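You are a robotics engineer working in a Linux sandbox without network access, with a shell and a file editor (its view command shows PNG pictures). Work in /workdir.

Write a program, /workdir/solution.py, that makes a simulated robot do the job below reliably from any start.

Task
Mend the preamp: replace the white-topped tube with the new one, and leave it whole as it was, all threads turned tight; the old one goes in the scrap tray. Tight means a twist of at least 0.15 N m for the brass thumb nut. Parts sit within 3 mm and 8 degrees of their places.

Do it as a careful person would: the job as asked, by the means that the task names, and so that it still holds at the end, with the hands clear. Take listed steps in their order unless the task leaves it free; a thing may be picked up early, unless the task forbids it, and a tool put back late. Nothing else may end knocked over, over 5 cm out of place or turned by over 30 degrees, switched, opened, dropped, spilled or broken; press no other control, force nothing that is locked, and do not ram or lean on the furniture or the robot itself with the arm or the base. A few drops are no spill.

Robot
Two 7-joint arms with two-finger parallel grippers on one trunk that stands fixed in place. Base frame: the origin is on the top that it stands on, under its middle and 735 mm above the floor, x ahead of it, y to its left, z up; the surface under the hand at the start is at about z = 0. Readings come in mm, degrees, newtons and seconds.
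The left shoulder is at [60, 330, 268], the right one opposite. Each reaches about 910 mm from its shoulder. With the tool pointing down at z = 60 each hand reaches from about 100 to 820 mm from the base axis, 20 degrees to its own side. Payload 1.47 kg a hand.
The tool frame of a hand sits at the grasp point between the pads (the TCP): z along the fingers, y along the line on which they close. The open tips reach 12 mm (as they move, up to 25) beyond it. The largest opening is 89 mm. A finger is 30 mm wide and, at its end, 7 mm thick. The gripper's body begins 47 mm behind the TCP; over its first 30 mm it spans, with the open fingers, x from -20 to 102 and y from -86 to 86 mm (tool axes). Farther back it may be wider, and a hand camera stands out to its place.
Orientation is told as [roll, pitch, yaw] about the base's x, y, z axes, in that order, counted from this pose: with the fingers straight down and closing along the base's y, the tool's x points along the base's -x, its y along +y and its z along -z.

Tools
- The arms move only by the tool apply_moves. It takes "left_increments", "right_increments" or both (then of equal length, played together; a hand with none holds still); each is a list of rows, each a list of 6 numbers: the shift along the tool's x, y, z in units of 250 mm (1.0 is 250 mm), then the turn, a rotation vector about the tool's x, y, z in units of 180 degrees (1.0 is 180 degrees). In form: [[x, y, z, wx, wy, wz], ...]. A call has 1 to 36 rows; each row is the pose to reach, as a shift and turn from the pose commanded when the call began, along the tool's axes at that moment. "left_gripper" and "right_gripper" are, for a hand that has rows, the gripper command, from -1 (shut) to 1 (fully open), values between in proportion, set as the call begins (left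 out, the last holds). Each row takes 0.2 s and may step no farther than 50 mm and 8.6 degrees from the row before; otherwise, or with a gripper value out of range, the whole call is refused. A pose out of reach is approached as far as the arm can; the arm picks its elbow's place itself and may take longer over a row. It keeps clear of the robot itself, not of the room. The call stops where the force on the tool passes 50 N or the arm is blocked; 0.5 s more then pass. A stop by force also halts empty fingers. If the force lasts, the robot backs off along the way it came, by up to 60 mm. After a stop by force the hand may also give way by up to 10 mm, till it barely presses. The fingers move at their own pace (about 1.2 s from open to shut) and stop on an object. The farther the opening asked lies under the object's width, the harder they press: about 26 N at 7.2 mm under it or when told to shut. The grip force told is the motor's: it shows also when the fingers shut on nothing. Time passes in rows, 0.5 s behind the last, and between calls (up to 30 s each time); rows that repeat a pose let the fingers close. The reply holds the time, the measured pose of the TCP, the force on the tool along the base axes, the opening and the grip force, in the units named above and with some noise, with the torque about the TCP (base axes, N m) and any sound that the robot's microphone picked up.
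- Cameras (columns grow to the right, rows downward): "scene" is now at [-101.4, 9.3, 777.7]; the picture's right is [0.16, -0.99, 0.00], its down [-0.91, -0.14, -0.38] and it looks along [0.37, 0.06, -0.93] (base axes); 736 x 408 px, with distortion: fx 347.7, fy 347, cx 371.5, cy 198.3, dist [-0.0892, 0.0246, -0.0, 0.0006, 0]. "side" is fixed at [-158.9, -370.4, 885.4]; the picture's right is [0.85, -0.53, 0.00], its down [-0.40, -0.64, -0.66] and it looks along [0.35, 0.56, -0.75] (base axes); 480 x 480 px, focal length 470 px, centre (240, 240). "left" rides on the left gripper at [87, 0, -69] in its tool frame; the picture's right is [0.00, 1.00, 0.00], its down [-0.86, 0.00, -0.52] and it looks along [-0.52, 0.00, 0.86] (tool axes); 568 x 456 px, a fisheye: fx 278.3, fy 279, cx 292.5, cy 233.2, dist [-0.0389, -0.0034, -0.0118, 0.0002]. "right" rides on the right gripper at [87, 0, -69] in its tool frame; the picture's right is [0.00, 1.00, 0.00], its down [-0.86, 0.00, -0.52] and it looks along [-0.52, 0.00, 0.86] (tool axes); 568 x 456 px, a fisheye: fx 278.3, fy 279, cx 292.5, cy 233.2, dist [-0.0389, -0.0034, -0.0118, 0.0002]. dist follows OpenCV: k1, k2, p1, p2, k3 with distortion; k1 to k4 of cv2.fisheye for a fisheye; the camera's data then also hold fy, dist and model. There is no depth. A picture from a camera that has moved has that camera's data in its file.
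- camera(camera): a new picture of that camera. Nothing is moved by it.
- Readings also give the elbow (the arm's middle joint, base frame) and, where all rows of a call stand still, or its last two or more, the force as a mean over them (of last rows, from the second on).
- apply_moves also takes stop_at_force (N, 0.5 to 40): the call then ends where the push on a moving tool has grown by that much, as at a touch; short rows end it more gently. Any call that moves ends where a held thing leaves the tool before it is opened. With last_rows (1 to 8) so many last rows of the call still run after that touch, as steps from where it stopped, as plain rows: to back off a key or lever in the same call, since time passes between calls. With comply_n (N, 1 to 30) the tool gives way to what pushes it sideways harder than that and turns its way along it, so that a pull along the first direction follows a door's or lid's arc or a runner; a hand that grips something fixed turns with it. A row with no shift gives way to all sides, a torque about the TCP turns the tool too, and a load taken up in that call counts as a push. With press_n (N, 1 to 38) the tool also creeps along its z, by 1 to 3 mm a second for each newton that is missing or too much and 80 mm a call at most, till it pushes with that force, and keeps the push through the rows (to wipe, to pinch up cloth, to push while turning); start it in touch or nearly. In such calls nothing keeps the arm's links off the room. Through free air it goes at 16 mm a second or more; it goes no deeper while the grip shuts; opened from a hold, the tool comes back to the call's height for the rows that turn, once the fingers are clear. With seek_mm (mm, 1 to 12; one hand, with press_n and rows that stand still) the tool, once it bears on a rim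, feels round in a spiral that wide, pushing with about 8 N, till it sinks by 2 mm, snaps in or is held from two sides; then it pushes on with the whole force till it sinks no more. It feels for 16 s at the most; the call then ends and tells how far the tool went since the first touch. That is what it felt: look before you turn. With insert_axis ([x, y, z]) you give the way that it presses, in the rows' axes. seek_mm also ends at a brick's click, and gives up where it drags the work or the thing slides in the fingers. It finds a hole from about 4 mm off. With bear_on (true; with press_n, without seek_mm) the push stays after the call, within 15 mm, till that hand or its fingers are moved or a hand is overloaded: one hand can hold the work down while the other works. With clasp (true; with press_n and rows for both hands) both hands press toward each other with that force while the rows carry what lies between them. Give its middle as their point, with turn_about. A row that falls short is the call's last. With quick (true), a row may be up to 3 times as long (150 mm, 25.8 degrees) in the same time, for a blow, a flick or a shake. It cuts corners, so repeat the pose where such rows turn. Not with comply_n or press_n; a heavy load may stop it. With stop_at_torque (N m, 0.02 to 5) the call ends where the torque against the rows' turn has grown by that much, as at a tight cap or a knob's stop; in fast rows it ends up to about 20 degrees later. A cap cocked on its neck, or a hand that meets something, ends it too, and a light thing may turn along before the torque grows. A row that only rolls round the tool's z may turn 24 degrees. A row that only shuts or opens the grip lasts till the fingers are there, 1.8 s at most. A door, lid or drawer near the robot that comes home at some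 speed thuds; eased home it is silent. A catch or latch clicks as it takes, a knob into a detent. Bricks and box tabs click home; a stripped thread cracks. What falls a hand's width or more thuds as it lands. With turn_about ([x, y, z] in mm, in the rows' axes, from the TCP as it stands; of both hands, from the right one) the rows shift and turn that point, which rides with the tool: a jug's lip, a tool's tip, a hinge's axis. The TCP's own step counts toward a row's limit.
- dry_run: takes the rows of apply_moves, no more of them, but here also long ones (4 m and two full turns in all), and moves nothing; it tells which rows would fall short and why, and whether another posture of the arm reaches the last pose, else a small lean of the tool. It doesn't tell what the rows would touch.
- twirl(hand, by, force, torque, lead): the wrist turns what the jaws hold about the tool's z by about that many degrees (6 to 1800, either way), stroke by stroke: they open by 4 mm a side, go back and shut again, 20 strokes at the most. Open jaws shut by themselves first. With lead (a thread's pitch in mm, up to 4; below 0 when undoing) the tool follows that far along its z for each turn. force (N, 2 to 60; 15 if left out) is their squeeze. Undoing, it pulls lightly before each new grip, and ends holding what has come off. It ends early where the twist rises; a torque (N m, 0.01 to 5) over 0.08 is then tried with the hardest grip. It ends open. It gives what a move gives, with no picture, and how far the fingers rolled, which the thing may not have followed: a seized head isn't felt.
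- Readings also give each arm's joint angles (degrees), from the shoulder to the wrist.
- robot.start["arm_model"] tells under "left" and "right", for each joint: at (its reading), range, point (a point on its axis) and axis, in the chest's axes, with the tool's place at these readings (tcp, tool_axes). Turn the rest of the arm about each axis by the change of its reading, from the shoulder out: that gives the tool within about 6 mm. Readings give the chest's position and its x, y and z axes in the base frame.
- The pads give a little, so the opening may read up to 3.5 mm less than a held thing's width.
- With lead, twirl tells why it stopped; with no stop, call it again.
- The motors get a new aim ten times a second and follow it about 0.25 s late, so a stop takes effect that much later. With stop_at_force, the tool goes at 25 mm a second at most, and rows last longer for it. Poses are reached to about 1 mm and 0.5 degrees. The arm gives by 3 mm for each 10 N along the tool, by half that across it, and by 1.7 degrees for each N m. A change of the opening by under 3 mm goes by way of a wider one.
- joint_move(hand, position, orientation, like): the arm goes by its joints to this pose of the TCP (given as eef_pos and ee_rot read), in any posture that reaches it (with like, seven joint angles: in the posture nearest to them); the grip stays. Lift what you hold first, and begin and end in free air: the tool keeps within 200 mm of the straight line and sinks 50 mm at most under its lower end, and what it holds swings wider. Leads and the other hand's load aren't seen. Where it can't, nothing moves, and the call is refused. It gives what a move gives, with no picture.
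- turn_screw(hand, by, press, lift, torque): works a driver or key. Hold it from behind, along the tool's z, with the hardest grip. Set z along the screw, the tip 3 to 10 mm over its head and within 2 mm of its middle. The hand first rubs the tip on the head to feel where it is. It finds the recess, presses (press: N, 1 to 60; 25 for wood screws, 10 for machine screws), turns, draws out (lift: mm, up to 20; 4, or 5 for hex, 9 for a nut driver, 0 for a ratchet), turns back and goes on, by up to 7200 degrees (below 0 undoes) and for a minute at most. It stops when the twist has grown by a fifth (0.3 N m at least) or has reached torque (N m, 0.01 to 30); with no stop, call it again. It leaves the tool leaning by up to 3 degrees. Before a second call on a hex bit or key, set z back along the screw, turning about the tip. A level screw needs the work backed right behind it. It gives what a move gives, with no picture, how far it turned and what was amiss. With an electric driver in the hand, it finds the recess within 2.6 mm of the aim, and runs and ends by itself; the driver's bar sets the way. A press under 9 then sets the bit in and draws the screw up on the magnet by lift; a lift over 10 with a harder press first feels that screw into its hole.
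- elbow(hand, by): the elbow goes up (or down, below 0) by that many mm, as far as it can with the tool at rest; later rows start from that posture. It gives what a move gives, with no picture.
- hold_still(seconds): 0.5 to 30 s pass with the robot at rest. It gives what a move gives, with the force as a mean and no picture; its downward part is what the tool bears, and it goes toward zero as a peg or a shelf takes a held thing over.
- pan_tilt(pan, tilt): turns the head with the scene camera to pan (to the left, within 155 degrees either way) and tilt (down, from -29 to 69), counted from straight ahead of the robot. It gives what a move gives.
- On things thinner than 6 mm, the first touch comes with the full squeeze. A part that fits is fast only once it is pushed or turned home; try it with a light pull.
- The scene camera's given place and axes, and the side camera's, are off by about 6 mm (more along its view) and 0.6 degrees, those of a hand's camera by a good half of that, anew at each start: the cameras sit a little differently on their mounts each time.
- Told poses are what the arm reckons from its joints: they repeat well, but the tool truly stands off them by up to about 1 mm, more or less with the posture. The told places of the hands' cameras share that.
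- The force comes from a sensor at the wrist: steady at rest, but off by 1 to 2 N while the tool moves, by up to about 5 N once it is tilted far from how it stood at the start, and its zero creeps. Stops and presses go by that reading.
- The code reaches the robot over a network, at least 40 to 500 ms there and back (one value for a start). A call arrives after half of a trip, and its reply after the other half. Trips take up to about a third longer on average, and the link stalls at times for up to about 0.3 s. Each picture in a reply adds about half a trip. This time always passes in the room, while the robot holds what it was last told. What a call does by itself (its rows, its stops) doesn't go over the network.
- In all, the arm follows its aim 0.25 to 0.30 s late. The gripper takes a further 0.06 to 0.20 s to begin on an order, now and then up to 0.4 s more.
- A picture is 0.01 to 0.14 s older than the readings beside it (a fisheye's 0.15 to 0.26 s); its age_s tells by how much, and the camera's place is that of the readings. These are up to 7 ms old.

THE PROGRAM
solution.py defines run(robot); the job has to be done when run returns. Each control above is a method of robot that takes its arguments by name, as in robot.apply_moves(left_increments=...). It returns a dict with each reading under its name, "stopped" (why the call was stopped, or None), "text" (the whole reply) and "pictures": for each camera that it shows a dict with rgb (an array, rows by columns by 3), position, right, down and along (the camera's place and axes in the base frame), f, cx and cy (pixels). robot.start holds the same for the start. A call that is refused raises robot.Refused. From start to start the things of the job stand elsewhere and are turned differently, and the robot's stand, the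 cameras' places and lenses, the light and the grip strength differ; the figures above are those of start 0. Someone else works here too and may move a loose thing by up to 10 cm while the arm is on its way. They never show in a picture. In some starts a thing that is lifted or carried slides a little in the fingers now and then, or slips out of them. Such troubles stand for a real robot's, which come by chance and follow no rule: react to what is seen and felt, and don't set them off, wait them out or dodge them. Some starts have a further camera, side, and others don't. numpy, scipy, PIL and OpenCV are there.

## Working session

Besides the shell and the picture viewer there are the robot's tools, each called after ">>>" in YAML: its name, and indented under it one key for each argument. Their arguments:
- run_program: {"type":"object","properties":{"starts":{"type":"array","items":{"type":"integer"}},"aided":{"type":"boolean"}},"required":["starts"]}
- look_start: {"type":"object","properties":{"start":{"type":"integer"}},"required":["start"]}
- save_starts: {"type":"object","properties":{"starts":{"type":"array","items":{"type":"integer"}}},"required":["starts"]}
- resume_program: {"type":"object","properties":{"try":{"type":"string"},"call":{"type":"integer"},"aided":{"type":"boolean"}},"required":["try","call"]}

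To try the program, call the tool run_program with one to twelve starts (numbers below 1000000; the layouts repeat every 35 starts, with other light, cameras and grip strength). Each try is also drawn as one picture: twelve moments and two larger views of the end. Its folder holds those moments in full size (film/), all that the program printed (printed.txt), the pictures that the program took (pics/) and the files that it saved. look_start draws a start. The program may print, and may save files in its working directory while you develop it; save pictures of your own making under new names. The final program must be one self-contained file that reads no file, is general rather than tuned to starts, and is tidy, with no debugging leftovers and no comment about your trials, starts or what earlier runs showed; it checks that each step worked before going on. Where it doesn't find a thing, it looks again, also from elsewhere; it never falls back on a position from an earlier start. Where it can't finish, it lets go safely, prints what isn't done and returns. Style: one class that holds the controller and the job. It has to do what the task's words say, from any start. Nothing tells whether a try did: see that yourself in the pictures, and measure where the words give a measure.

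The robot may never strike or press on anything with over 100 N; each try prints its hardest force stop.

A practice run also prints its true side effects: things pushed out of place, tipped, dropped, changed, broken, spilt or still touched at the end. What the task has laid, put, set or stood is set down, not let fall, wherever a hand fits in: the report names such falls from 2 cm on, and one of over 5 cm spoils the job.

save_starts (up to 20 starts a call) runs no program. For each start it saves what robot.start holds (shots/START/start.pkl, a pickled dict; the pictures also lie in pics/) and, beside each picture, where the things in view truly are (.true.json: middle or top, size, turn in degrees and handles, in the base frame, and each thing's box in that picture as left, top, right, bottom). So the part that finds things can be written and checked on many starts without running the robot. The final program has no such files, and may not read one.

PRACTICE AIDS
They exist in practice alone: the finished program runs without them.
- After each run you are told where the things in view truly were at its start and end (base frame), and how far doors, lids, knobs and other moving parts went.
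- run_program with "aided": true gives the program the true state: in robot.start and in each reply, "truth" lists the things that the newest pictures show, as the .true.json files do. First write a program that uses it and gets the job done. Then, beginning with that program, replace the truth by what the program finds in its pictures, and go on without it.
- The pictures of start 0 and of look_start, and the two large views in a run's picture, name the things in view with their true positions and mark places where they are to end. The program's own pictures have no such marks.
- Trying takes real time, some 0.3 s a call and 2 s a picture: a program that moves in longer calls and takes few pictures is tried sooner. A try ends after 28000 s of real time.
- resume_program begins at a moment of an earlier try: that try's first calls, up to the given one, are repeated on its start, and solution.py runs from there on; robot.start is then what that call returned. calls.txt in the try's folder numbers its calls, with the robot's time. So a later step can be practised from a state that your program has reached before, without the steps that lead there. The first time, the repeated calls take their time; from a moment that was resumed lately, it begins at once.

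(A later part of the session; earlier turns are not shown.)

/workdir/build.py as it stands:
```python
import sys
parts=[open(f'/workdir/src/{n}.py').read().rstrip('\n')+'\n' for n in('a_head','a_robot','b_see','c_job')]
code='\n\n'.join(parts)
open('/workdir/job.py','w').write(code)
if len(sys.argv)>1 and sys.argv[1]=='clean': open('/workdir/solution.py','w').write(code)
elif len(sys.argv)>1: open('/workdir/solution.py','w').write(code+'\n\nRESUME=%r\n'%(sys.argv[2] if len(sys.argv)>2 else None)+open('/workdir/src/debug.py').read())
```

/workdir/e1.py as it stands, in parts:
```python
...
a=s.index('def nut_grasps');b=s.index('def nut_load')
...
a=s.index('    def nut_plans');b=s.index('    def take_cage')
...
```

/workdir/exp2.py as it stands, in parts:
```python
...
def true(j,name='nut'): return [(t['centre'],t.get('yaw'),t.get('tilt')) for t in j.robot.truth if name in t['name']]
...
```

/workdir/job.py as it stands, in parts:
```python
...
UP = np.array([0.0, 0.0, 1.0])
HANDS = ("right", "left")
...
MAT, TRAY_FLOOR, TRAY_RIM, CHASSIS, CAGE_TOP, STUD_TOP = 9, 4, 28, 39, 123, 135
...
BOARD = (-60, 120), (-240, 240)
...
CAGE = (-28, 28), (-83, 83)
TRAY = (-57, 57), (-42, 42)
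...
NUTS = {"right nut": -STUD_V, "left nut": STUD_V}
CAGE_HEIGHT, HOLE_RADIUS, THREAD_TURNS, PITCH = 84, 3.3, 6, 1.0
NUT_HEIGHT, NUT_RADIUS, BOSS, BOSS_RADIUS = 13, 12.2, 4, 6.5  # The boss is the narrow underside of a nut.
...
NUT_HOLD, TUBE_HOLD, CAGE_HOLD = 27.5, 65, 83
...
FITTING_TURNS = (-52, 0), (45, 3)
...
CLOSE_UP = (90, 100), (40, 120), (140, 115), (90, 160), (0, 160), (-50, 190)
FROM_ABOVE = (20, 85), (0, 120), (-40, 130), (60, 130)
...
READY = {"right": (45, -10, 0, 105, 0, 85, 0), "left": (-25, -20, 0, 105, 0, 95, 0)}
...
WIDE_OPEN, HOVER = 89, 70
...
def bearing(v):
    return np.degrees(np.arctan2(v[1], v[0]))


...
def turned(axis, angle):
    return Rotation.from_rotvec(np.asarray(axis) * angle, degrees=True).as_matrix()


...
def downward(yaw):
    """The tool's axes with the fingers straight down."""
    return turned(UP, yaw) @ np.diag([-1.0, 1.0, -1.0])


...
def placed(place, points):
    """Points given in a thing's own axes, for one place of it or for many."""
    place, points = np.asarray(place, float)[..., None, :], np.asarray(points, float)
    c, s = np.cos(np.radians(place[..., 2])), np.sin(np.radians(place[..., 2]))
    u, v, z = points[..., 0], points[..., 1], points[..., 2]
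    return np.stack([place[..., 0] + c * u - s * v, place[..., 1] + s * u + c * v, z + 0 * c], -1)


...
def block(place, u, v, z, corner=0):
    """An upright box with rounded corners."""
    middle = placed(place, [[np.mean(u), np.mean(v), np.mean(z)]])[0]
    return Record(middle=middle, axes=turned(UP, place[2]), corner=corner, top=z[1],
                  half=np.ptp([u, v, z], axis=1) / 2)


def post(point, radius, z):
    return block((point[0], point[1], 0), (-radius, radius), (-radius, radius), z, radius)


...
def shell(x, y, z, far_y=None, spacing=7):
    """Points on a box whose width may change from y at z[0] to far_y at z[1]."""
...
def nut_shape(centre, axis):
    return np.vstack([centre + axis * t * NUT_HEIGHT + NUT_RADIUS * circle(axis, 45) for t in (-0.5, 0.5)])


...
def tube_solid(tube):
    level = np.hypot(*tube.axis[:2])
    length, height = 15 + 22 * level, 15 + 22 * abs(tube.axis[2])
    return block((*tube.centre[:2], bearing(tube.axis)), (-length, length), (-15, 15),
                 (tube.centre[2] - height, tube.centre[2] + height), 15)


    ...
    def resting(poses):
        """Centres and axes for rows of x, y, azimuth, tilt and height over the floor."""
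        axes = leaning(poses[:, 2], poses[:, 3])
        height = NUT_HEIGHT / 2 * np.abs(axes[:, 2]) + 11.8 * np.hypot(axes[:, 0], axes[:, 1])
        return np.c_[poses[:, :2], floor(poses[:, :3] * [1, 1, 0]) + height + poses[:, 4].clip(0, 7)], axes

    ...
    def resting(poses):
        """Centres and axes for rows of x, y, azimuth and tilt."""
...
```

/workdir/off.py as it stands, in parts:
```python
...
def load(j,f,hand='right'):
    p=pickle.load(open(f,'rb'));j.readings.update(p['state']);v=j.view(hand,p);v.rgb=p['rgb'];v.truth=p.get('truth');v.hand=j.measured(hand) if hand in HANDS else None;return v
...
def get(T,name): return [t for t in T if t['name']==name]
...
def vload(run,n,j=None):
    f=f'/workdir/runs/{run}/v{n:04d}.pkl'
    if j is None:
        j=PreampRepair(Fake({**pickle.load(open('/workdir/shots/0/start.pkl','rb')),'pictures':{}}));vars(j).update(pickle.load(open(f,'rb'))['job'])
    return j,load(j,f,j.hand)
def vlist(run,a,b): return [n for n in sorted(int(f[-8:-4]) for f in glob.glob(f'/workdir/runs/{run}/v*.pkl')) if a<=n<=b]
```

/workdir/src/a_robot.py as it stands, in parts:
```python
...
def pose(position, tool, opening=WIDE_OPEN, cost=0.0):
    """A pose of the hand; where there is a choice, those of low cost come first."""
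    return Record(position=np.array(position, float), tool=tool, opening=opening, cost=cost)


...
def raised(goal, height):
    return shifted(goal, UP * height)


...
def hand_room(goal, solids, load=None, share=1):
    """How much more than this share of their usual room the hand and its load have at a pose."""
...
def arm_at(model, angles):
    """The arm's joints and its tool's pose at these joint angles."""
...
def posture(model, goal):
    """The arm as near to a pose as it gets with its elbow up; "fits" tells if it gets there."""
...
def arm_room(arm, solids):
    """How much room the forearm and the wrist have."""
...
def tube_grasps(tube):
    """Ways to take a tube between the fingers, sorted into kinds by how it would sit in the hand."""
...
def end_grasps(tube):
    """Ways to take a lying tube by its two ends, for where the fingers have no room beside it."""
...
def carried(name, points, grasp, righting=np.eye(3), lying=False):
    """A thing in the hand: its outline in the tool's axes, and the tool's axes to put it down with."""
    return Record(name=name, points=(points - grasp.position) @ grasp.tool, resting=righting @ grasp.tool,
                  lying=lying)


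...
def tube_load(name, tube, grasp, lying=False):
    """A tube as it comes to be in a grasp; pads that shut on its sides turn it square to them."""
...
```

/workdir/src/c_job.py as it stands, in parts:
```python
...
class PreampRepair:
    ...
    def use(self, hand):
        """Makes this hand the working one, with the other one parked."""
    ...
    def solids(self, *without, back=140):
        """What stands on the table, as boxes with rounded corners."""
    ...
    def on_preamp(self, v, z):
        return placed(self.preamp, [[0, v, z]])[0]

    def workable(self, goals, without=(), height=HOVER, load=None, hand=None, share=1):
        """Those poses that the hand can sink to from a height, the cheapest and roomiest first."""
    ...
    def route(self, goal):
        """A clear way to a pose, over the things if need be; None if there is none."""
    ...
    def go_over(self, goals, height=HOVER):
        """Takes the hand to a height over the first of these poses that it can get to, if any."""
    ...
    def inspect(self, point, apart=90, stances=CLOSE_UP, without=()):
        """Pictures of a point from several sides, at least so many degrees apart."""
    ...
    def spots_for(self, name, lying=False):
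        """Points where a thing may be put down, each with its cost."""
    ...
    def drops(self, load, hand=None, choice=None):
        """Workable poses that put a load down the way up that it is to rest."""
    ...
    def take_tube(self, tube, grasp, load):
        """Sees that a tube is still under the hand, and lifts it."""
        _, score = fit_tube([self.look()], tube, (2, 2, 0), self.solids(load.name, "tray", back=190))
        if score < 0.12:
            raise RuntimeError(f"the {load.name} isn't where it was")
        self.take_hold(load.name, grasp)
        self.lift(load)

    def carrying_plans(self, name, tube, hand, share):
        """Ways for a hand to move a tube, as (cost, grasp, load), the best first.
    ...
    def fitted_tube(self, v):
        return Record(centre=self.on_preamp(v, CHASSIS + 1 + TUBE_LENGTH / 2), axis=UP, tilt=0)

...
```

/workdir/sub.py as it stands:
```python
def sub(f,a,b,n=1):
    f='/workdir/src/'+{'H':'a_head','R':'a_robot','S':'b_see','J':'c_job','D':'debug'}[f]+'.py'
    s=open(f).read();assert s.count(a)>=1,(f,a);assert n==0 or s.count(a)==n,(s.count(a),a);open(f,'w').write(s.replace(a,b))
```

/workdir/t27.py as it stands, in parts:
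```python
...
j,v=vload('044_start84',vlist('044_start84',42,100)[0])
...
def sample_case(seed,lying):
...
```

```bash
cd /workdir; diff -r src src_bak046 | head -80; cat > t28.py <<'EOF'
from t27 import *
for seed in (5,8,11,41,60,80,85,98,137,147):
    tube,info=sample_case(seed,True);name='new tube';print(info)
    S=j.solids(name)
    for g in end_grasps(tube):
        rooms=[round(float(hand_room(raised(g,l),S)),1) for l in (0,35,70)]
        mat=round(float(hand_room(g,[block(j.board,*BOARD,(0,MAT))])),1)
        if min(rooms)>-3:
            arms={h:[(bool(a.fits),round(float(arm_room(a,S)))) for a in [posture(j.models[h],raised(g,l)) for l in (0,70)]] for h in HANDS}
            d=[bool(next(j.drops(tube_load(name,tube,g,True),h,4),None)) for h in HANDS]
            print('   ',g.cost,g.tool[:,0].round(1),rooms,mat,arms,d)
EOF
time python3 t28.py
```

```text
diff -r src/a_head.py src_bak046/a_head.py
55c55
< WIDTHS = {"nut": [(9, 27.5)], "tube": [(23, 33), (68, 77)], "cage": [(52, 60)]}
---
> WIDTHS = {"nut": (9, 27.5), "tube": (23, 33), "cage": (52, 60)}
diff -r src/a_robot.py src_bak046/a_robot.py
135,144d134
< def end_grasps(tube):
<     """Ways to take a lying tube by its two ends, for where the fingers have no room beside it."""
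<     grasps = []
<     for side, lean in product((90, -90), (0, 12, -12, 24, -24)):
<         tool = downward(bearing(tube.axis) + side) @ turned((0, 1, 0), lean)
<         offset = lean / 4, 0, 10.5 - abs(lean) / 10 - tip_reach(TUBE_LENGTH)
<         grasps.append(pose(tube.centre + tool @ offset, tool, WIDE_OPEN, 30 + abs(lean) / 4))
<     return grasps
< 
< 
177c167
<     """A tube as it comes to be in a grasp; pads that shut on its sides turn it square to them."""
---
>     """A tube as it comes to be in a grasp, whose pads turn it square to them."""
179c169
<     axis = tube.axis if abs(tube.axis @ across) > 0.9 else unit(tube.axis - across * (tube.axis @ across))
---
>     axis = unit(tube.axis - across * (tube.axis @ across))
diff -r src/c_job.py src_bak046/c_job.py
132c132,133
<         if not any(least < self.reading("grip_width") < most for least, most in WIDTHS[name.split()[-1]]):
---
>         least, most = WIDTHS[name.split()[-1]]
>         if not least < self.reading("grip_width") < most:
472c473
<         opening = max(round(np.ptp(load.points[:, 1])) + (19 if cage else 12), 42)
---
>         opening = 75 if cage else 42
504c505
<     def carrying_plans(self, name, tube, hand, share):
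---
>     def carrying_plans(self, name, tube, hand):
509c510
<         plans, kinds = [], tube_grasps(tube) + [end_grasps(tube)] * int(tube.tilt > 80)
---
>         plans, kinds = [], tube_grasps(tube)
514c515
<                 for grasp in islice(self.workable(grasps, [name], hand=hand, share=share), 1 if tube.tilt else 3):
---
>                 for grasp in islice(self.workable(grasps, [name], hand=hand), 1 if tube.tilt else 3):
522,529c523,529
<         for share in (1, 0.4):
<             plans = {hand: self.carrying_plans(name, tube, hand, share) for hand in HANDS}
<             costs = {hand: plans[hand][0][0] - 10 * (hand == self.hand) for hand in HANDS if plans[hand]}
<             for hand in sorted(costs, key=costs.get):
<                 self.use(hand)
<                 for _, grasp, load in plans[hand][:40]:
<                     if self.go_over([grasp]):
<                         return self.take_tube(tube, grasp, load)
---
>         plans = {hand: self.carrying_plans(name, tube, hand) for hand in HANDS}
>         costs = {hand: plans[hand][0][0] - 10 * (hand == self.hand) for hand in HANDS if plans[hand]}
>         for hand in sorted(costs, key=costs.get):
>             self.use(hand)
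>             for _, grasp, load in plans[hand][:40]:
>                 if self.go_over([grasp]):
>                     return self.take_tube(tube, grasp, load)
(5, [245.0, 200.0], 42, 137, 157)
(8, [245.0, 200.0], -26, 143, 6)
    33.0 [-0.1  1.  -0.2] [-2.8, -2.8, -2.8] 5.8 {'right': [(False, 19), (False, 22)], 'left': [(False, 68), (True, 53)]} [True, True]
    36.0 [-0.1  0.9 -0.4] [-2.8, -2.8, -2.8] 6.0 {'right': [(False, 3), (False, 7)], 'left': [(False, 90), (True, 126)]} [True, True]
(11, [195.0, 150.0], 93, 122, 168)
(41, [245.0, 200.0], 72, 128, 334)
(60, [245.0, 200.0], 11, 133, 155)
(80, [245.0, 250.0], -27, 143, 336)
    33.0 [-0.4 -0.9  0.2] [-2.3, 5.3, 17.9] 5.8 {'right': [(False, 25), (False, 35)], 'left': [(True, 57), (True, 107)]} [True, True]
    33.0 [ 0.4  0.9 -0.2] [-2.3, 15.6, 19.7] 5.8 {'right': [(False, 25), (False, 35)], 'left': [(True, 57), (True, 107)]} [True, True]
(85, [245.0, 200.0], 44, 129, 189)
(98, [245.0, 200.0], -78, 108, 89)
(137, [245.0, 200.0], 7, 129, 169)
(147, [195.0, 150.0], 24, 122, 2)
real	0m1.486s
user	0m1.365s
sys	0m0.138s
```

```bash
cd /workdir; ls shots | wc -l; ls shots/0 shots/0/pics; python3 - <<'EOF'
import json,glob,numpy as np
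for s in range(35):
    T={}
    for f in glob.glob(f'shots/{s}/**/*.true.json',recursive=True):
        d=json.load(open(f)); d=d if isinstance(d,list) else d.get('things',d)
        for t in d: T[t['name']]=t
    if s==0: print(list(T))
    c=[t for n,t in T.items() if 'cage' in n]; n=[t for k,t in T.items() if 'new' in k or 'spare' in k]
    if c and n:
        c=c[0];n=n[0];cc=np.array(c.get('centre',c.get('top')));nn=np.array(n.get('centre',n.get('top')))
        print(s,cc[:2].round(),(nn-np.r_[cc[:2],0]).round(),n.get('yaw'),n.get('tilt'))
    else: print(s,'?',list(T))
EOF
```

```text
35
shots/0:
pics
start.pkl

shots/0/pics:
000_left.json
000_left.png
000_left.true.json
000_right.json
000_right.png
000_right.true.json
000_scene.json
000_scene.png
000_scene.true.json
000_side.json
000_side.png
000_side.true.json
['tube cage', 'tube', 'brass thumb nut', 'white-topped tube', 'scrap tray', 'teal band t-shirt', 'preamp leaflet', 'tube preamp', 'preamp board']
0 ? ['tube cage', 'tube', 'brass thumb nut', 'white-topped tube', 'scrap tray', 'teal band t-shirt', 'preamp leaflet', 'tube preamp', 'preamp board']
1 ? ['tube cage', 'tube', 'brass thumb nut', 'white-topped tube', 'scrap tray', 'preamp leaflet', 'teal band t-shirt', 'tube preamp', 'preamp board', 'orange band t-shirt']
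2 ? ['tube cage', 'tube', 'brass thumb nut', 'white-topped tube', 'scrap tray', 'preamp leaflet', 'orange band t-shirt', 'teal band t-shirt', 'tube preamp', 'preamp board']
3 ? ['tube cage', 'tube', 'brass thumb nut', 'white-topped tube', 'scrap tray', 'preamp leaflet', 'tube preamp', 'preamp board', 'teal band t-shirt', 'orange band t-shirt']
4 ? ['tube cage', 'tube', 'brass thumb nut', 'white-topped tube', 'scrap tray', 'teal band t-shirt', 'preamp leaflet', 'tube preamp', 'preamp board']
5 ? ['tube cage', 'tube', 'brass thumb nut', 'white-topped tube', 'scrap tray', 'teal band t-shirt', 'preamp leaflet', 'tube preamp', 'preamp board', 'orange band t-shirt']
6 ? ['tube cage', 'tube', 'brass thumb nut', 'scrap tray', 'teal band t-shirt', 'preamp leaflet', 'tube preamp', 'preamp board']
7 ? ['tube cage', 'tube', 'brass thumb nut', 'white-topped tube', 'scrap tray', 'teal band t-shirt', 'preamp leaflet', 'orange band t-shirt', 'tube preamp']
8 ? ['tube cage', 'tube', 'brass thumb nut', 'white-topped tube', 'scrap tray', 'preamp leaflet', 'tube preamp', 'preamp board', 'teal band t-shirt', 'orange band t-shirt']
9 ? ['tube cage', 'tube', 'brass thumb nut', 'white-topped tube', 'scrap tray', 'teal band t-shirt', 'preamp leaflet', 'tube preamp', 'preamp board', 'orange band t-shirt']
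10 ? ['tube cage', 'tube', 'brass thumb nut', 'white-topped tube', 'scrap tray', 'orange band t-shirt', 'preamp leaflet', 'teal band t-shirt', 'tube preamp']
11 ? ['tube cage', 'tube', 'brass thumb nut', 'white-topped tube', 'scrap tray', 'preamp leaflet', 'tube preamp', 'preamp board', 'orange band t-shirt', 'teal band t-shirt']
12 ? ['tube cage', 'tube', 'brass thumb nut', 'white-topped tube', 'scrap tray', 'preamp leaflet', 'tube preamp', 'preamp board', 'teal band t-shirt']
13 ? ['tube cage', 'tube', 'brass thumb nut', 'white-topped tube', 'scrap tray', 'preamp leaflet', 'teal band t-shirt', 'orange band t-shirt', 'tube preamp', 'preamp board']
14 ? ['tube cage', 'tube', 'brass thumb nut', 'white-topped tube', 'scrap tray', 'preamp leaflet', 'teal band t-shirt', 'tube preamp', 'preamp board', 'orange band t-shirt']
15 ? ['tube cage', 'tube', 'brass thumb nut', 'white-topped tube', 'scrap tray', 'teal band t-shirt', 'preamp leaflet', 'tube preamp', 'preamp board']
16 ? ['tube cage', 'tube', 'brass thumb nut', 'white-topped tube', 'scrap tray', 'preamp leaflet', 'teal band t-shirt', 'orange band t-shirt', 'tube preamp']
17 ? ['tube cage', 'tube', 'brass thumb nut', 'white-topped tube', 'scrap tray', 'preamp leaflet', 'orange band t-shirt', 'tube preamp', 'teal band t-shirt', 'preamp board']
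18 ? ['tube cage', 'tube', 'brass thumb nut', 'white-topped tube', 'scrap tray', 'preamp leaflet', 'teal band t-shirt', 'tube preamp', 'orange band t-shirt', 'preamp board']
19 ? ['tube cage', 'tube', 'brass thumb nut', 'white-topped tube', 'scrap tray', 'teal band t-shirt', 'preamp leaflet', 'tube preamp', 'preamp board', 'orange band t-shirt']
20 ? ['tube cage', 'tube', 'brass thumb nut', 'white-topped tube', 'scrap tray', 'preamp leaflet', 'teal band t-shirt', 'tube preamp', 'preamp board', 'orange band t-shirt']
21 ? ['tube cage', 'tube', 'brass thumb nut', 'scrap tray', 'preamp leaflet', 'tube preamp', 'preamp board', 'teal band t-shirt', 'orange band t-shirt']
22 ? ['tube cage', 'tube', 'brass thumb nut', 'white-topped tube', 'scrap tray', 'preamp leaflet', 'tube preamp', 'preamp board', 'teal band t-shirt']
23 ? ['tube cage', 'tube', 'brass thumb nut', 'white-topped tube', 'scrap tray', 'teal band t-shirt', 'preamp leaflet', 'tube preamp', 'preamp board']
24 ? ['tube cage', 'tube', 'brass thumb nut', 'white-topped tube', 'scrap tray', 'teal band t-shirt', 'preamp leaflet', 'tube preamp', 'preamp board']
25 ? ['tube cage', 'tube', 'brass thumb nut', 'white-topped tube', 'scrap tray', 'teal band t-shirt', 'preamp leaflet']
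26 ? ['tube cage', 'tube', 'brass thumb nut', 'white-topped tube', 'scrap tray', 'teal band t-shirt', 'preamp leaflet', 'tube preamp', 'preamp board']
27 ? ['tube cage', 'tube', 'brass thumb nut', 'white-topped tube', 'scrap tray', 'preamp leaflet', 'teal band t-shirt', 'tube preamp', 'preamp board', 'orange band t-shirt']
28 ? ['tube cage', 'tube', 'brass thumb nut', 'white-topped tube', 'scrap tray', 'teal band t-shirt', 'preamp leaflet', 'tube preamp', 'preamp board', 'orange band t-shirt']
29 ? ['tube cage', 'tube', 'brass thumb nut', 'white-topped tube', 'scrap tray', 'preamp leaflet', 'tube preamp', 'preamp board', 'teal band t-shirt']
30 ? ['tube cage', 'tube', 'brass thumb nut', 'white-topped tube', 'scrap tray', 'teal band t-shirt', 'preamp leaflet', 'tube preamp', 'preamp board']
31 ? ['tube cage', 'tube', 'brass thumb nut', 'white-topped tube', 'scrap tray', 'preamp leaflet', 'tube preamp', 'teal band t-shirt', 'preamp board', 'orange band t-shirt']
32 ? ['tube cage', 'tube', 'brass thumb nut', 'white-topped tube', 'scrap tray', 'teal band t-shirt', 'preamp leaflet', 'tube preamp', 'preamp board']
33 ? ['tube cage', 'tube', 'brass thumb nut', 'white-topped tube', 'scrap tray', 'preamp leaflet', 'tube preamp', 'preamp board']
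34 ? ['tube cage', 'tube', 'brass thumb nut', 'white-topped tube', 'scrap tray', 'preamp leaflet', 'tube preamp', 'preamp board', 'orange band t-shirt', 'teal band t-shirt']
```

```bash
cd /workdir; python3 - <<'EOF'
import json,glob,numpy as np
for s in range(35):
    T=[]
    for f in glob.glob(f'shots/{s}/**/*.true.json',recursive=True):
        d=json.load(open(f)); d=d if isinstance(d,list) else d.get('things',d)
        T+=d
    c=[t for t in T if 'cage' in t['name']][0];cc=np.array(c.get('centre',c.get('top')))
    n={(tuple((np.array(t['centre'])-np.r_[cc[:2],0]).round().astype(int).tolist()),t.get('yaw'),t.get('tilt')) for t in T if t['name']=='tube' and np.linalg.norm((np.array(t['centre'])-cc)[:2])>45}
    print(s,cc[:2].round(),n)
EOF
```

```text
0 [195. 150.] {((-108, 70, 37), 159.0, 0)}
1 [195. 150.] {((28, 233, 46), 158.0, 0)}
2 [245. 200.] {((93, 130, 36), -170.0, 53)}
3 [245. 200.] {((-15, 140, 46), -56.0, 0)}
4 [245. 200.] {((-111, -18, 37), 74.0, 0)}
5 [245. 200.] {((-13, 223, 46), 99.0, 0)}
6 [195. 150.] {((45, 133, 35), -54.0, 57)}
7 [245. 200.] {((-44, 149, 46), 50.0, 0)}
8 [245. 200.] {((-104, 21, 37), 119.0, 0)}
9 [245. 200.] {((6, 252, 37), 1.0, 0)}
10 [245. 250.] {((86, 348, 15), 66.0, 92)}
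11 [245. 200.] {((-94, -58, 37), 58.0, 0)}
12 [195. 150.] {((-12, 223, 46), -111.0, 0)}
13 [245. 200.] {((-52, 137, 46), 69.0, 0)}
14 [245. 200.] {((63, 221, 46), 90.0, 0)}
15 [245. 200.] {((1, 272, 37), -96.0, 0)}
16 [245. 200.] {((58, 234, 46), 39.0, 0)}
17 [245. 200.] {((91, 145, 46), 129.0, 0)}
18 [195. 150.] {((14, 141, 23), -39.0, 92)}
19 [245. 200.] {((-70, 149, 37), -117.0, 0)}
20 [245. 200.] {((25, 229, 46), -169.0, 0)}
21 [245. 200.] {((14, 262, 37), 83.0, 0)}
22 [245. 200.] {((-1, 139, 23), -36.0, 92)}
23 [195. 150.] {((-100, -8, 37), 117.0, 0)}
24 [245. 200.] {((-90, 204, 14), 51.0, 92)}
25 [245. 200.] {((-111, 28, 37), 77.0, 0)}
26 [245. 200.] {((27, 162, 46), 32.0, 0)}
27 [245. 200.] {((38, 238, 46), 42.0, 0)}
28 [245. 200.] {((22, 215, 46), 148.0, 0)}
29 [245. 200.] {((96, 131, 36), -31.0, 55)}
30 [245. 200.] {((-109, -5, 37), 152.0, 0)}
31 [245. 200.] {((69, 134, 46), 84.0, 0)}
32 [245. 200.] {((36, 251, 37), -77.0, 0)}
33 [245. 200.] {((28, 195, 46), 76.0, 0)}
34 [245. 200.] {((-33, -160, 46), 74.0, 0)}
```

```bash
cd /workdir; python3 - <<'EOF'
import json,glob,numpy as np,pickle
for s in range(35):
    T={}
    for f in glob.glob(f'shots/{s}/**/*.true.json',recursive=True):
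        d=json.load(open(f)); d=d if isinstance(d,list) else d.get('things',d)
        for t in d: T[t['name']]=t
    g=lambda n:(lambda t:(np.round(t.get('centre',t.get('top'))).astype(int).tolist()[:2],t.get('yaw')))(T[n]) if n in T else None
    st=pickle.load(open(f'shots/{s}/start.pkl','rb'))
    print(s,g('tube cage'),'tray',g('scrap tray'),'leaf',g('preamp leaflet'),'teal',g('teal band t-shirt'),'or',g('orange band t-shirt'),np.round(st['chest position']).astype(int).tolist())
EOF
cat off.py; sed -n 1,60p src/b_see.py | head -5
```

```text
0 ([195, 150], -90.0) tray ([229, -220], -89.0) leaf ([511, 132], -94.0) teal ([405, 572], None) or None [0, 0, 268]
1 ([195, 150], -90.0) tray ([229, -198], -108.0) leaf ([495, 104], -75.0) teal ([405, 572], None) or ([395, -272], None) [0, 0, 268]
2 ([245, 200], -90.0) tray ([239, -235], -82.0) leaf ([529, 218], -96.0) teal ([455, 622], None) or ([445, -222], None) [0, 0, 268]
3 ([245, 200], -90.0) tray ([229, -238], -93.0) leaf ([504, 210], -91.0) teal ([455, 622], None) or ([445, -222], None) [0, 0, 268]
4 ([245, 200], -90.0) tray ([247, -205], -91.0) leaf ([511, 218], -92.0) teal ([455, 622], None) or None [0, 0, 268]
5 ([245, 200], -90.0) tray ([260, -228], -77.0) leaf ([557, 165], -92.0) teal ([455, 622], None) or ([445, -222], None) [0, 0, 268]
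6 ([195, 150], -90.0) tray ([221, -213], -86.0) leaf ([491, 109], -89.0) teal ([405, 572], None) or None [0, 0, 268]
7 ([245, 200], -90.0) tray ([222, -240], -95.0) leaf ([529, 182], -103.0) teal ([455, 622], None) or ([445, -222], None) [0, 0, 268]
8 ([245, 200], -90.0) tray ([251, -224], -73.0) leaf ([509, 205], -86.0) teal ([455, 622], None) or ([445, -222], None) [0, 0, 268]
9 ([245, 200], -90.0) tray ([242, -231], -114.0) leaf ([573, 168], -81.0) teal ([455, 622], None) or ([445, -222], None) [0, 0, 268]
10 ([245, 250], -90.0) tray ([244, -194], -109.0) leaf ([544, 217], -86.0) teal ([455, 672], None) or ([445, -172], None) [0, 0, 268]
11 ([245, 200], -90.0) tray ([254, -232], -78.0) leaf ([486, 250], -89.0) teal ([455, 622], None) or ([445, -222], None) [0, 0, 268]
12 ([195, 150], -90.0) tray ([225, -227], -82.0) leaf ([491, 94], -82.0) teal ([405, 572], None) or None [0, 0, 268]
13 ([245, 200], -90.0) tray ([280, -236], -85.0) leaf ([547, 204], -82.0) teal ([455, 622], None) or ([445, -222], None) [0, 0, 268]
14 ([245, 200], -90.0) tray ([252, -216], -84.0) leaf ([523, 228], -103.0) teal ([455, 622], None) or ([445, -222], None) [0, 0, 268]
15 ([245, 200], -90.0) tray ([215, -212], -94.0) leaf ([569, 107], -90.0) teal ([455, 622], None) or None [0, 0, 268]
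16 ([245, 200], -90.0) tray ([203, -225], -102.0) leaf ([541, 129], -101.0) teal ([455, 622], None) or ([445, -222], None) [0, 0, 268]
17 ([245, 200], -90.0) tray ([261, -214], -95.0) leaf ([500, 97], -92.0) teal ([455, 622], None) or ([445, -222], None) [0, 0, 268]
18 ([195, 150], -90.0) tray ([223, -291], -96.0) leaf ([505, 98], -89.0) teal ([405, 572], None) or ([395, -272], None) [0, 0, 268]
19 ([245, 200], -90.0) tray ([232, -238], -109.0) leaf ([510, 232], -84.0) teal ([455, 622], None) or ([445, -222], None) [0, 0, 268]
20 ([245, 200], -90.0) tray ([255, -212], -94.0) leaf ([528, 138], -92.0) teal ([455, 622], None) or ([445, -222], None) [0, 0, 268]
21 ([245, 200], -90.0) tray ([247, -226], -69.0) leaf ([552, 108], -103.0) teal ([455, 622], None) or ([445, -222], None) [0, 0, 268]
22 ([245, 200], -90.0) tray ([257, -227], -113.0) leaf ([503, 109], -91.0) teal ([455, 622], None) or None [0, 0, 268]
23 ([195, 150], -90.0) tray ([215, -288], -84.0) leaf ([502, 63], -73.0) teal ([405, 572], None) or None [0, 0, 268]
24 ([245, 200], -90.0) tray ([201, -217], -83.0) leaf ([520, 222], -101.0) teal ([455, 622], None) or None [0, 0, 268]
25 ([245, 200], -90.0) tray ([245, -218], -94.0) leaf ([510, 142], -89.0) teal ([455, 622], None) or None [0, 0, 268]
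26 ([245, 200], -90.0) tray ([280, -194], -105.0) leaf ([512, 179], -88.0) teal ([455, 622], None) or None [0, 0, 268]
27 ([245, 200], -90.0) tray ([259, -215], -78.0) leaf ([494, 110], -87.0) teal ([455, 622], None) or ([445, -222], None) [0, 0, 268]
28 ([245, 200], -90.0) tray ([278, -228], -98.0) leaf ([505, 210], -89.0) teal ([455, 622], None) or ([445, -222], None) [0, 0, 268]
29 ([245, 200], -90.0) tray ([222, -244], -68.0) leaf ([556, 114], -78.0) teal ([455, 622], None) or None [0, 0, 268]
30 ([245, 200], -90.0) tray ([254, -242], -101.0) leaf ([536, 123], -86.0) teal ([455, 622], None) or None [0, 0, 268]
31 ([245, 200], -90.0) tray ([233, -245], -105.0) leaf ([535, 161], -85.0) teal ([455, 622], None) or ([445, -222], None) [0, 0, 268]
32 ([245, 200], -90.0) tray ([200, -239], -109.0) leaf ([554, 138], -99.0) teal ([455, 622], None) or None [0, 0, 268]
33 ([245, 200], -90.0) tray ([268, -232], -103.0) leaf ([504, 210], -96.0) teal None or None [0, 0, 268]
34 ([245, 200], -90.0) tray ([214, -244], -72.0) leaf ([506, 239], -89.0) teal ([455, 622], None) or ([445, -222], None) [0, 0, 268]
"offline helpers on top of job.py"
import pickle,glob,json,time,numpy as np,cv2
from job import *
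np.set_printoptions(precision=2,suppress=True,linewidth=200)
class Fake:
    class Refused(Exception): pass
    def __init__(s,start): s.start=start
def fresh(s): return PreampRepair(Fake(pickle.load(open(f'/workdir/shots/{s%35}/start.pkl','rb'))))
def load(j,f,hand='right'):
    p=pickle.load(open(f,'rb'));j.readings.update(p['state']);v=j.view(hand,p);v.rgb=p['rgb'];v.truth=p.get('truth');v.hand=j.measured(hand) if hand in HANDS else None;return v
def truth(s):
    T={}
    for f in glob.glob(f'/workdir/shots/{s%35}/pics/*.true.json'):
        for t in json.load(open(f))['things']: T[(t['name'],str(t.get('centre',t.get('top'))))]=t
    return list(T.values())
def get(T,name): return [t for t in T if t['name']==name]
S12=[0,1,2,6,10,11,13,18,19,22,24,34]
def surveyed(s):
    j=fresh(s);j.preamp,_=caged_preamp(j.first_looks);j.hand='right'
    V=[load(j,f'/workdir/runs/014_start{s}/R{k}.pkl') for k in range(5)];j.board=j.preamp;j.calibrate(V);j.board=j.preamp
    return j,V
def crop(v,P,lines=(),size=60,k=4,gain=1):
    u,w=project(v,np.array(P,float));M=np.array([[k,0,size*k/2-k*u],[0,k,size*k/2-k*w]],float)
    im=cv2.warpAffine(np.clip(v.rgb[:,:,::-1]*float(gain),0,255).astype(np.uint8),M,(int(size*k),int(size*k)),flags=cv2.INTER_CUBIC)
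    for L in lines:
        for q in project(v,np.array(L,float).reshape(-1,3))@M[:,:2].T+M[:,2]:
            if np.isfinite(q).all() and abs(q).max()<1e4: cv2.circle(im,(int(round(q[0])),int(round(q[1]))),1,(0,255,0),-1)
    return im
def sheet(ims,cols,f='/workdir/v/m.png'):
    ims=list(ims)+[ims[0]*0]*(-len(ims)%cols)
    cv2.imwrite(f,np.vstack([np.hstack(ims[i:i+cols]) for i in range(0,len(ims),cols)]))

def vload(run,n,j=None):
    f=f'/workdir/runs/{run}/v{n:04d}.pkl'
    if j is None:
        j=PreampRepair(Fake({**pickle.load(open('/workdir/shots/0/start.pkl','rb')),'pictures':{}}));vars(j).update(pickle.load(open(f,'rb'))['job'])
    return j,load(j,f,j.hand)
def vlist(run,a,b): return [n for n in sorted(int(f[-8:-4]) for f in glob.glob(f'/workdir/runs/{run}/v*.pkl')) if a<=n<=b]
# ---------------------------------------------------------------------------------- pictures

def make_view(picture):
    """A picture as three tones (log light, log red over green, log green over blue)."""
    rgb = picture["rgb"].astype(np.float32)
```

View /workdir/shots/18/pics/000_scene.png

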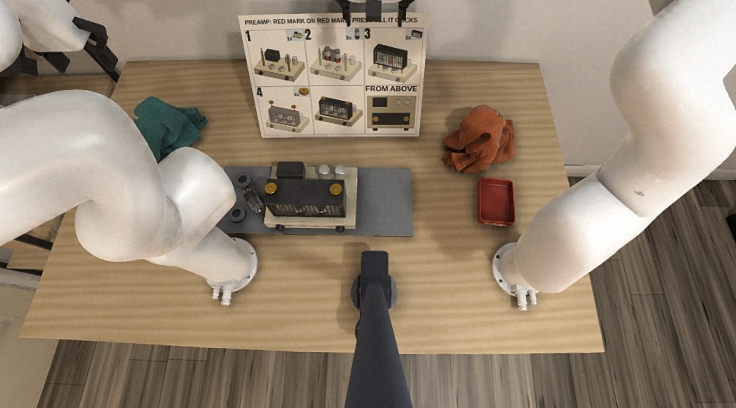

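```bash
cd /workdir; cp -r src src_endgrasp; cp src_bak046/* src/; python3 - <<'EOF'
from sub import sub
sub('J','''    def carrying_plans(self, name, tube, hand):''','''    def carrying_plans(self, name, tube, hand, share):''')
sub('J','''islice(self.workable(grasps, [name], hand=hand), 1 if tube.tilt else 3)''','''islice(self.workable(grasps, [name], hand=hand, share=share), 1 if tube.tilt else 3)''')
sub('J','''        plans = {hand: self.carrying_plans(name, tube, hand) for hand in HANDS}
        costs = {hand: plans[hand][0][0] - 10 * (hand == self.hand) for hand in HANDS if plans[hand]}
        for hand in sorted(costs, key=costs.get):
            self.use(hand)
            for _, grasp, load in plans[hand][:40]:
                if self.go_over([grasp]):
                    return self.take_tube(tube, grasp, load)
''','''        for share in (1, 0.4):
            plans = {hand: self.carrying_plans(name, tube, hand, share) for hand in HANDS}
            costs = {hand: plans[hand][0][0] - 10 * (hand == self.hand) for hand in HANDS if plans[hand]}
            for hand in sorted(costs, key=costs.get):
                self.use(hand)
                for _, grasp, load in plans[hand][:40]:
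                    if self.go_over([grasp]):
                        return self.take_tube(tube, grasp, load)
''')
EOF
python3 build.py; cat > t29.py <<'EOF'
"planning feasibility of the main steps at other preamp places"
from off import *
from multiprocessing import Pool
j,v=vload('044_start84',vlist('044_start84',42,100)[0])
F0=dict(j.fitted)
def ready(h):
    j.hand=h;j.aim=arm_at(j.models[h],READY[h]);j.readings[h+'_grip_width']=30 if j.held else 89
def reach(goals,height=HOVER):
    for g in islice(goals,10):
        if j.route(raised(g,height)): return g
def looks(point,apart,stances,without=()):
    got=[]
    j.go_over=lambda goals,h: (lambda g:(got.append(g),setattr(j,'aim',g),g)[-1] if g else None)(reach(goals,h))
    j.look=lambda: 1
    j.readings[j.hand+'_joint angles']=READY[j.hand]
    j.inspect(point,apart,stances,without);return len(got)
def case(P):
    out={}
    j.preamp=j.board=np.array([*P,0.]);j.fitted=dict(F0);j.held=None
    T=np.array([P[0]-5,P[1]-425,0.]);T[:2]=np.clip(T[:2],(200,-290),(280,-194))
    j.loose={'tray':block((T[0],T[1],0),*TRAY,(0,TRAY_RIM))};j.last_seen={'tray':T}
    for h in HANDS:
        ready(h);out['ov '+h]=looks(j.on_preamp(0,STUD_TOP+3),90,FROM_ABOVE)
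    spot=j.spots_for('new tube')[0][0]
    tube=Record(centre=spot+UP*37,axis=UP,tilt=0);j.loose['new tube']=tube_solid(tube);j.last_seen['new tube']=tube.centre
    ready('right');out['see tube']=looks(tube.centre,90,CLOSE_UP,['new tube'])
    for name in ('left nut','right nut'):
        guess=j.on_preamp(NUTS[name],CAGE_TOP+NUT_HEIGHT+3);middle=bearing(guess-j.models['right'].point[0])-230
        S=j.solids(name);r=[]
        for yaw in np.linspace(middle-90,middle+90,7):
            g=pose(guess+UP*12,downward(yaw),45);a=posture(j.models['right'],g);r.append((a.fits,min(arm_room(a,S),hand_room(g,[s for s in S if s.top>140]))))
        ready('right')
        out[name]=(all(x[0] for x in r),round(min(x[1] for x in r)),all(bool(reach(iter([pose(guess+UP*55,downward(middle+t),45)]),0)) for t in(-90,90)))
        g=pose(guess+UP*12,downward(middle-90));load=carried(name,nut_shape(guess-UP*9,UP),g);del j.fitted[name]
        j.held=load;j.aim=raised(g,HOVER);j.readings['right_grip_width']=24;d=reach(j.drops(load));j.held=None;out['drop '+name]=d and round(d.cost)
        p=j.spots_for(name)[0][0];j.loose[name]=post(p,13,(9,22));j.last_seen[name]=p+UP*6
    ready('right');out['ov2']=looks(j.on_preamp(0,STUD_TOP+3),120,FROM_ABOVE)
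    g=reach(iter([pose((*P,CAGE_TOP-CAGE_HEIGHT+CAGE_HOLD),downward(-90),78)]));out['cage']=bool(g)
    if g:
        load=carried('cage',placed(j.preamp,shell(*CAGE,(CHASSIS,CAGE_TOP),spacing=14)),g);del j.fitted['cage']
        j.held=load;j.aim=raised(g,CAGE_HEIGHT+35);j.readings['right_grip_width']=56;d=reach(j.drops(load));j.held=None;out['drop cage']=d and round(d.cost)
        if d: j.loose['cage']=block((*d.position[:2],0),*CAGE,(9,93))
    for sock in (-26,26):
        j.fitted={'old tube':sock,'other tube':-sock};ready('right')
        pl=j.carrying_plans('old tube',j.fitted_tube(sock),'right',1);out[f'old {sock}']=bool(pl) and bool(reach(iter([p[1] for p in pl])))
        del j.fitted['old tube'];ok=0
        for mark in range(0,360,30):
            ready('right');hold=tube.centre+UP*(TUBE_HOLD-37)
            g=reach(j.workable([pose(hold,downward(mark-180+turn),45,cost) for turn,cost in FITTING_TURNS],['new tube']))
            if g:
                j.held=tube_load('new tube',tube,g);sol=j.loose.pop('new tube');j.aim=raised(g,HOVER);j.readings['right_grip_width']=27
                ok+=bool(reach(iter([pose(j.on_preamp(sock,CHASSIS+1+TUBE_HOLD),turned(UP,180-mark)@g.tool,27)]),100));j.held=None;j.loose['new tube']=sol
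        out[f'new {sock}']=ok
    return P,out
if __name__=='__main__':
    with Pool(2) as p:
        for P,o in p.imap(case,[(245,200),(195,150),(245,250),(195,200),(245,150),(295,200),(195,250),(295,250),(295,150),(245,100),(195,100),(245,300),(295,300),(345,200)]): print(P,o)
EOF
time python3 t29.py
```

```text
(245, 200) {'ov right': 4, 'ov left': 4, 'see tube': 3, 'left nut': (True, 53, True), 'drop left nut': 2, 'right nut': (True, 96, True), 'drop right nut': 12, 'ov2': 2, 'cage': True, 'drop cage': 4, 'old -26': True, 'new -26': 12, 'old 26': True, 'new 26': 12}
(195, 150) {'ov right': 4, 'ov left': 4, 'see tube': 3, 'left nut': (True, 4, True), 'drop left nut': 2, 'right nut': (True, 89, True), 'drop right nut': 13, 'ov2': 3, 'cage': True, 'drop cage': 4, 'old -26': True, 'new -26': 12, 'old 26': True, 'new 26': 12}
(245, 250) {'ov right': 4, 'ov left': 3, 'see tube': 3, 'left nut': (True, 45, True), 'drop left nut': 3, 'right nut': (True, 71, True), 'drop right nut': 13, 'ov2': 2, 'cage': True, 'drop cage': 4, 'old -26': True, 'new -26': 12, 'old 26': True, 'new 26': 12}
(195, 200) {'ov right': 4, 'ov left': 4, 'see tube': 3, 'left nut': (True, 7, True), 'drop left nut': 2, 'right nut': (True, 57, True), 'drop right nut': 13, 'ov2': 2, 'cage': True, 'drop cage': 4, 'old -26': True, 'new -26': 12, 'old 26': True, 'new 26': 12}
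(245, 150) {'ov right': 4, 'ov left': 4, 'see tube': 4, 'left nut': (True, 61, True), 'drop left nut': 2, 'right nut': (True, 120, True), 'drop right nut': 12, 'ov2': 2, 'cage': True, 'drop cage': 4, 'old -26': True, 'new -26': 12, 'old 26': True, 'new 26': 12}
(295, 200) {'ov right': 4, 'ov left': 4, 'see tube': 4, 'left nut': (True, 102, True), 'drop left nut': 1, 'right nut': (True, 131, True), 'drop right nut': 12, 'ov2': 2, 'cage': True, 'drop cage': 4, 'old -26': True, 'new -26': 12, 'old 26': True, 'new 26': 12}
(195, 250) {'ov right': 3, 'ov left': 2, 'see tube': 3, 'left nut': (True, -5, True), 'drop left nut': 2, 'right nut': (True, 21, True), 'drop right nut': 12, 'ov2': 2, 'cage': True, 'drop cage': 4, 'old -26': True, 'new -26': 12, 'old 26': True, 'new 26': 12}
(295, 250) {'ov right': 4, 'ov left': 4, 'see tube': 3, 'left nut': (True, 93, True), 'drop left nut': 1, 'right nut': (True, 121, True), 'drop right nut': 12, 'ov2': 2, 'cage': True, 'drop cage': 4, 'old -26': True, 'new -26': 12, 'old 26': True, 'new 26': 12}
(295, 150) {'ov right': 4, 'ov left': 4, 'see tube': 4, 'left nut': (True, 113, True), 'drop left nut': 1, 'right nut': (True, 131, True), 'drop right nut': 13, 'ov2': 2, 'cage': True, 'drop cage': 4, 'old -26': True, 'new -26': 12, 'old 26': True, 'new 26': 12}
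(245, 100) {'ov right': 4, 'ov left': 4, 'see tube': 4, 'left nut': (True, 77, True), 'drop left nut': 1, 'right nut': (True, 131, True), 'drop right nut': 12, 'ov2': 2, 'cage': True, 'drop cage': 4, 'old -26': True, 'new -26': 12, 'old 26': True, 'new 26': 12}
(195, 100) {'ov right': 4, 'ov left': 4, 'see tube': 4, 'left nut': (True, 30, True), 'drop left nut': 3, 'right nut': (True, 102, True), 'drop right nut': 13, 'ov2': 2, 'cage': True, 'drop cage': 4, 'old -26': True, 'new -26': 12, 'old 26': True, 'new 26': 12}
(245, 300) {'ov right': 2, 'ov left': 3, 'see tube': 3, 'left nut': (False, 46, False), 'drop left nut': 3, 'right nut': (True, 60, True), 'drop right nut': 13, 'ov2': 2, 'cage': True, 'drop cage': 4, 'old -26': True, 'new -26': 12, 'old 26': True, 'new 26': 12}
(295, 300) {'ov right': 4, 'ov left': 3, 'see tube': 3, 'left nut': (False, 95, False), 'drop left nut': 2, 'right nut': (True, 111, True), 'drop right nut': 12, 'ov2': 2, 'cage': True, 'drop cage': 4, 'old -26': True, 'new -26': 12, 'old 26': True, 'new 26': 12}
(345, 200) {'ov right': 4, 'ov left': 4, 'see tube': 4, 'left nut': (True, 131, True), 'drop left nut': 1, 'right nut': (True, 131, True), 'drop right nut': 13, 'ov2': 2, 'cage': True, 'drop cage': 4, 'old -26': True, 'new -26': 12, 'old 26': True, 'new 26': 12}
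real	1m16.414s
user	2m27.685s
sys	0m0.109s
```

```bash
cd /workdir; python3 - <<'EOF'
from sub import sub
sub('R','''def tube_grasps(tube):
    """Ways to take a tube between the fingers, sorted into kinds by how it would sit in the hand."""
''','''def tube_grasps(tube, bank):
    """Ways to take a tube between the fingers, sorted into kinds by how it would sit in the hand.

    The hand may bank to one side, round the length of a lying tube.
    """
''')
sub('R','''    kinds = defaultdict(list)
    for yaw, along, opening, cost in choices:
        for lean in range(-60, 61, 15):
            tool = downward(yaw) @ turned((0, 1, 0), lean)
''','''    kinds, banked = defaultdict(list), turned(tube.axis, bank)
    for yaw, along, opening, cost in choices:
        for lean in range(-60, 61, 15):
            tool = banked @ downward(yaw) @ turned((0, 1, 0), lean)
''')
sub('R','''            corner = 12.8 * abs(fingers[2]) + 15 * abs(tool[2, 0])
            for depth, extra in ((10.5, 0), (4, 6), (-1.5, 20))[:3 if abs(lean) <= 15 else 2]:
                grasps.append(pose(position + UP * (corner - depth), tool, opening, grasp.cost + extra))
''','''            corner, up = np.abs(tool[2]) @ (15, opening / 2 + 7, 12.8), banked[:, 2] / banked[2, 2]
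            for depth, extra in ((10.5, 0), (4, 6), (-1.5, 20))[:1 if bank else 3 if abs(lean) <= 15 else 2]:
                grasps.append(pose(position + up * (corner - depth), tool, opening, grasp.cost + extra))
''')
EOF
python3 build.py; cat > t28.py <<'EOF'
from t27 import *
def plan(tube,share,bank):
    name='new tube'
    for hand in HANDS:
        for lying in [True,False]:
            for grasps in sorted(tube_grasps(tube,bank),key=lambda g:g[0].cost):
                if tube_load(name,tube,grasps[0],lying).resting[2,2]>-0.45: continue
                for g in islice(j.workable(grasps,[name],hand=hand,share=share),1):
                    if next(j.drops(tube_load(name,tube,g,lying),hand,4),None): return f'{hand[0]}{g.opening}'
    return '-'
def case(seed):
    tube,info=sample_case(seed,True)
    sign=np.sign(np.cross(tube.axis,UP)[1])
    return info,[(share,b,plan(tube,share,b*sign)) for share in (1,.4) for b in (12,22)]
if __name__=='__main__':
    with Pool(2) as p:
        for r in p.imap(case,[5,8,11,41,42,60,80,81,82,85,97,98,103,104,106,113,121,132,137,139,147]): print(r)
EOF
time python3 t28.py
```

```text
((5, [245.0, 200.0], 42, 137, 157), [(1, 12, 'l42'), (1, 22, 'l36'), (0.4, 12, 'l36'), (0.4, 22, 'l36')])
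((8, [245.0, 200.0], -26, 143, 6), [(1, 12, 'l46'), (1, 22, 'l46'), (0.4, 12, 'l46'), (0.4, 22, 'l46')])
((11, [195.0, 150.0], 93, 122, 168), [(1, 12, '-'), (1, 22, '-'), (0.4, 12, '-'), (0.4, 22, '-')])
((41, [245.0, 200.0], 72, 128, 334), [(1, 12, '-'), (1, 22, '-'), (0.4, 12, '-'), (0.4, 22, 'l36')])
((42, [195.0, 150.0], 80, 128, 8), [(1, 12, '-'), (1, 22, '-'), (0.4, 12, '-'), (0.4, 22, 'l36')])
((60, [245.0, 200.0], 11, 133, 155), [(1, 12, '-'), (1, 22, 'l46'), (0.4, 12, '-'), (0.4, 22, 'l46')])
((80, [245.0, 250.0], -27, 143, 336), [(1, 12, '-'), (1, 22, '-'), (0.4, 12, '-'), (0.4, 22, '-')])
((81, [195.0, 150.0], 68, 133, 162), [(1, 12, '-'), (1, 22, '-'), (0.4, 12, '-'), (0.4, 22, '-')])
((82, [245.0, 200.0], 90, 134, 353), [(1, 12, '-'), (1, 22, 'l46'), (0.4, 12, '-'), (0.4, 22, 'l36')])
((85, [245.0, 200.0], 44, 129, 189), [(1, 12, '-'), (1, 22, 'l36'), (0.4, 12, '-'), (0.4, 22, 'l54')])
((97, [195.0, 150.0], -28, 138, 322), [(1, 12, '-'), (1, 22, '-'), (0.4, 12, '-'), (0.4, 22, '-')])
((98, [245.0, 200.0], -78, 108, 89), [(1, 12, '-'), (1, 22, '-'), (0.4, 12, '-'), (0.4, 22, '-')])
((103, [245.0, 200.0], 41, 132, 13), [(1, 12, '-'), (1, 22, 'l54'), (0.4, 12, '-'), (0.4, 22, 'l46')])
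((104, [245.0, 200.0], 83, 135, 174), [(1, 12, '-'), (1, 22, 'l46'), (0.4, 12, '-'), (0.4, 22, 'l46')])
((106, [245.0, 200.0], 98, 124, 141), [(1, 12, '-'), (1, 22, 'l54'), (0.4, 12, 'l46'), (0.4, 22, 'l54')])
((113, [245.0, 200.0], -74, 111, 255), [(1, 12, '-'), (1, 22, 'l46'), (0.4, 12, 'l46'), (0.4, 22, 'l46')])
((121, [245.0, 200.0], -22, 134, 11), [(1, 12, '-'), (1, 22, 'l46'), (0.4, 12, '-'), (0.4, 22, 'l46')])
((132, [245.0, 250.0], 67, 133, 342), [(1, 12, 'l36'), (1, 22, '-'), (0.4, 12, 'l36'), (0.4, 22, 'l36')])
((137, [245.0, 200.0], 7, 129, 169), [(1, 12, '-'), (1, 22, '-'), (0.4, 12, '-'), (0.4, 22, 'l46')])
((139, [245.0, 200.0], -78, 140, 305), [(1, 12, '-'), (1, 22, '-'), (0.4, 12, '-'), (0.4, 22, 'r36')])
((147, [195.0, 150.0], 24, 122, 2), [(1, 12, '-'), (1, 22, '-'), (0.4, 12, '-'), (0.4, 22, '-')])
real	1m6.125s
user	2m6.182s
sys	0m0.066s
```

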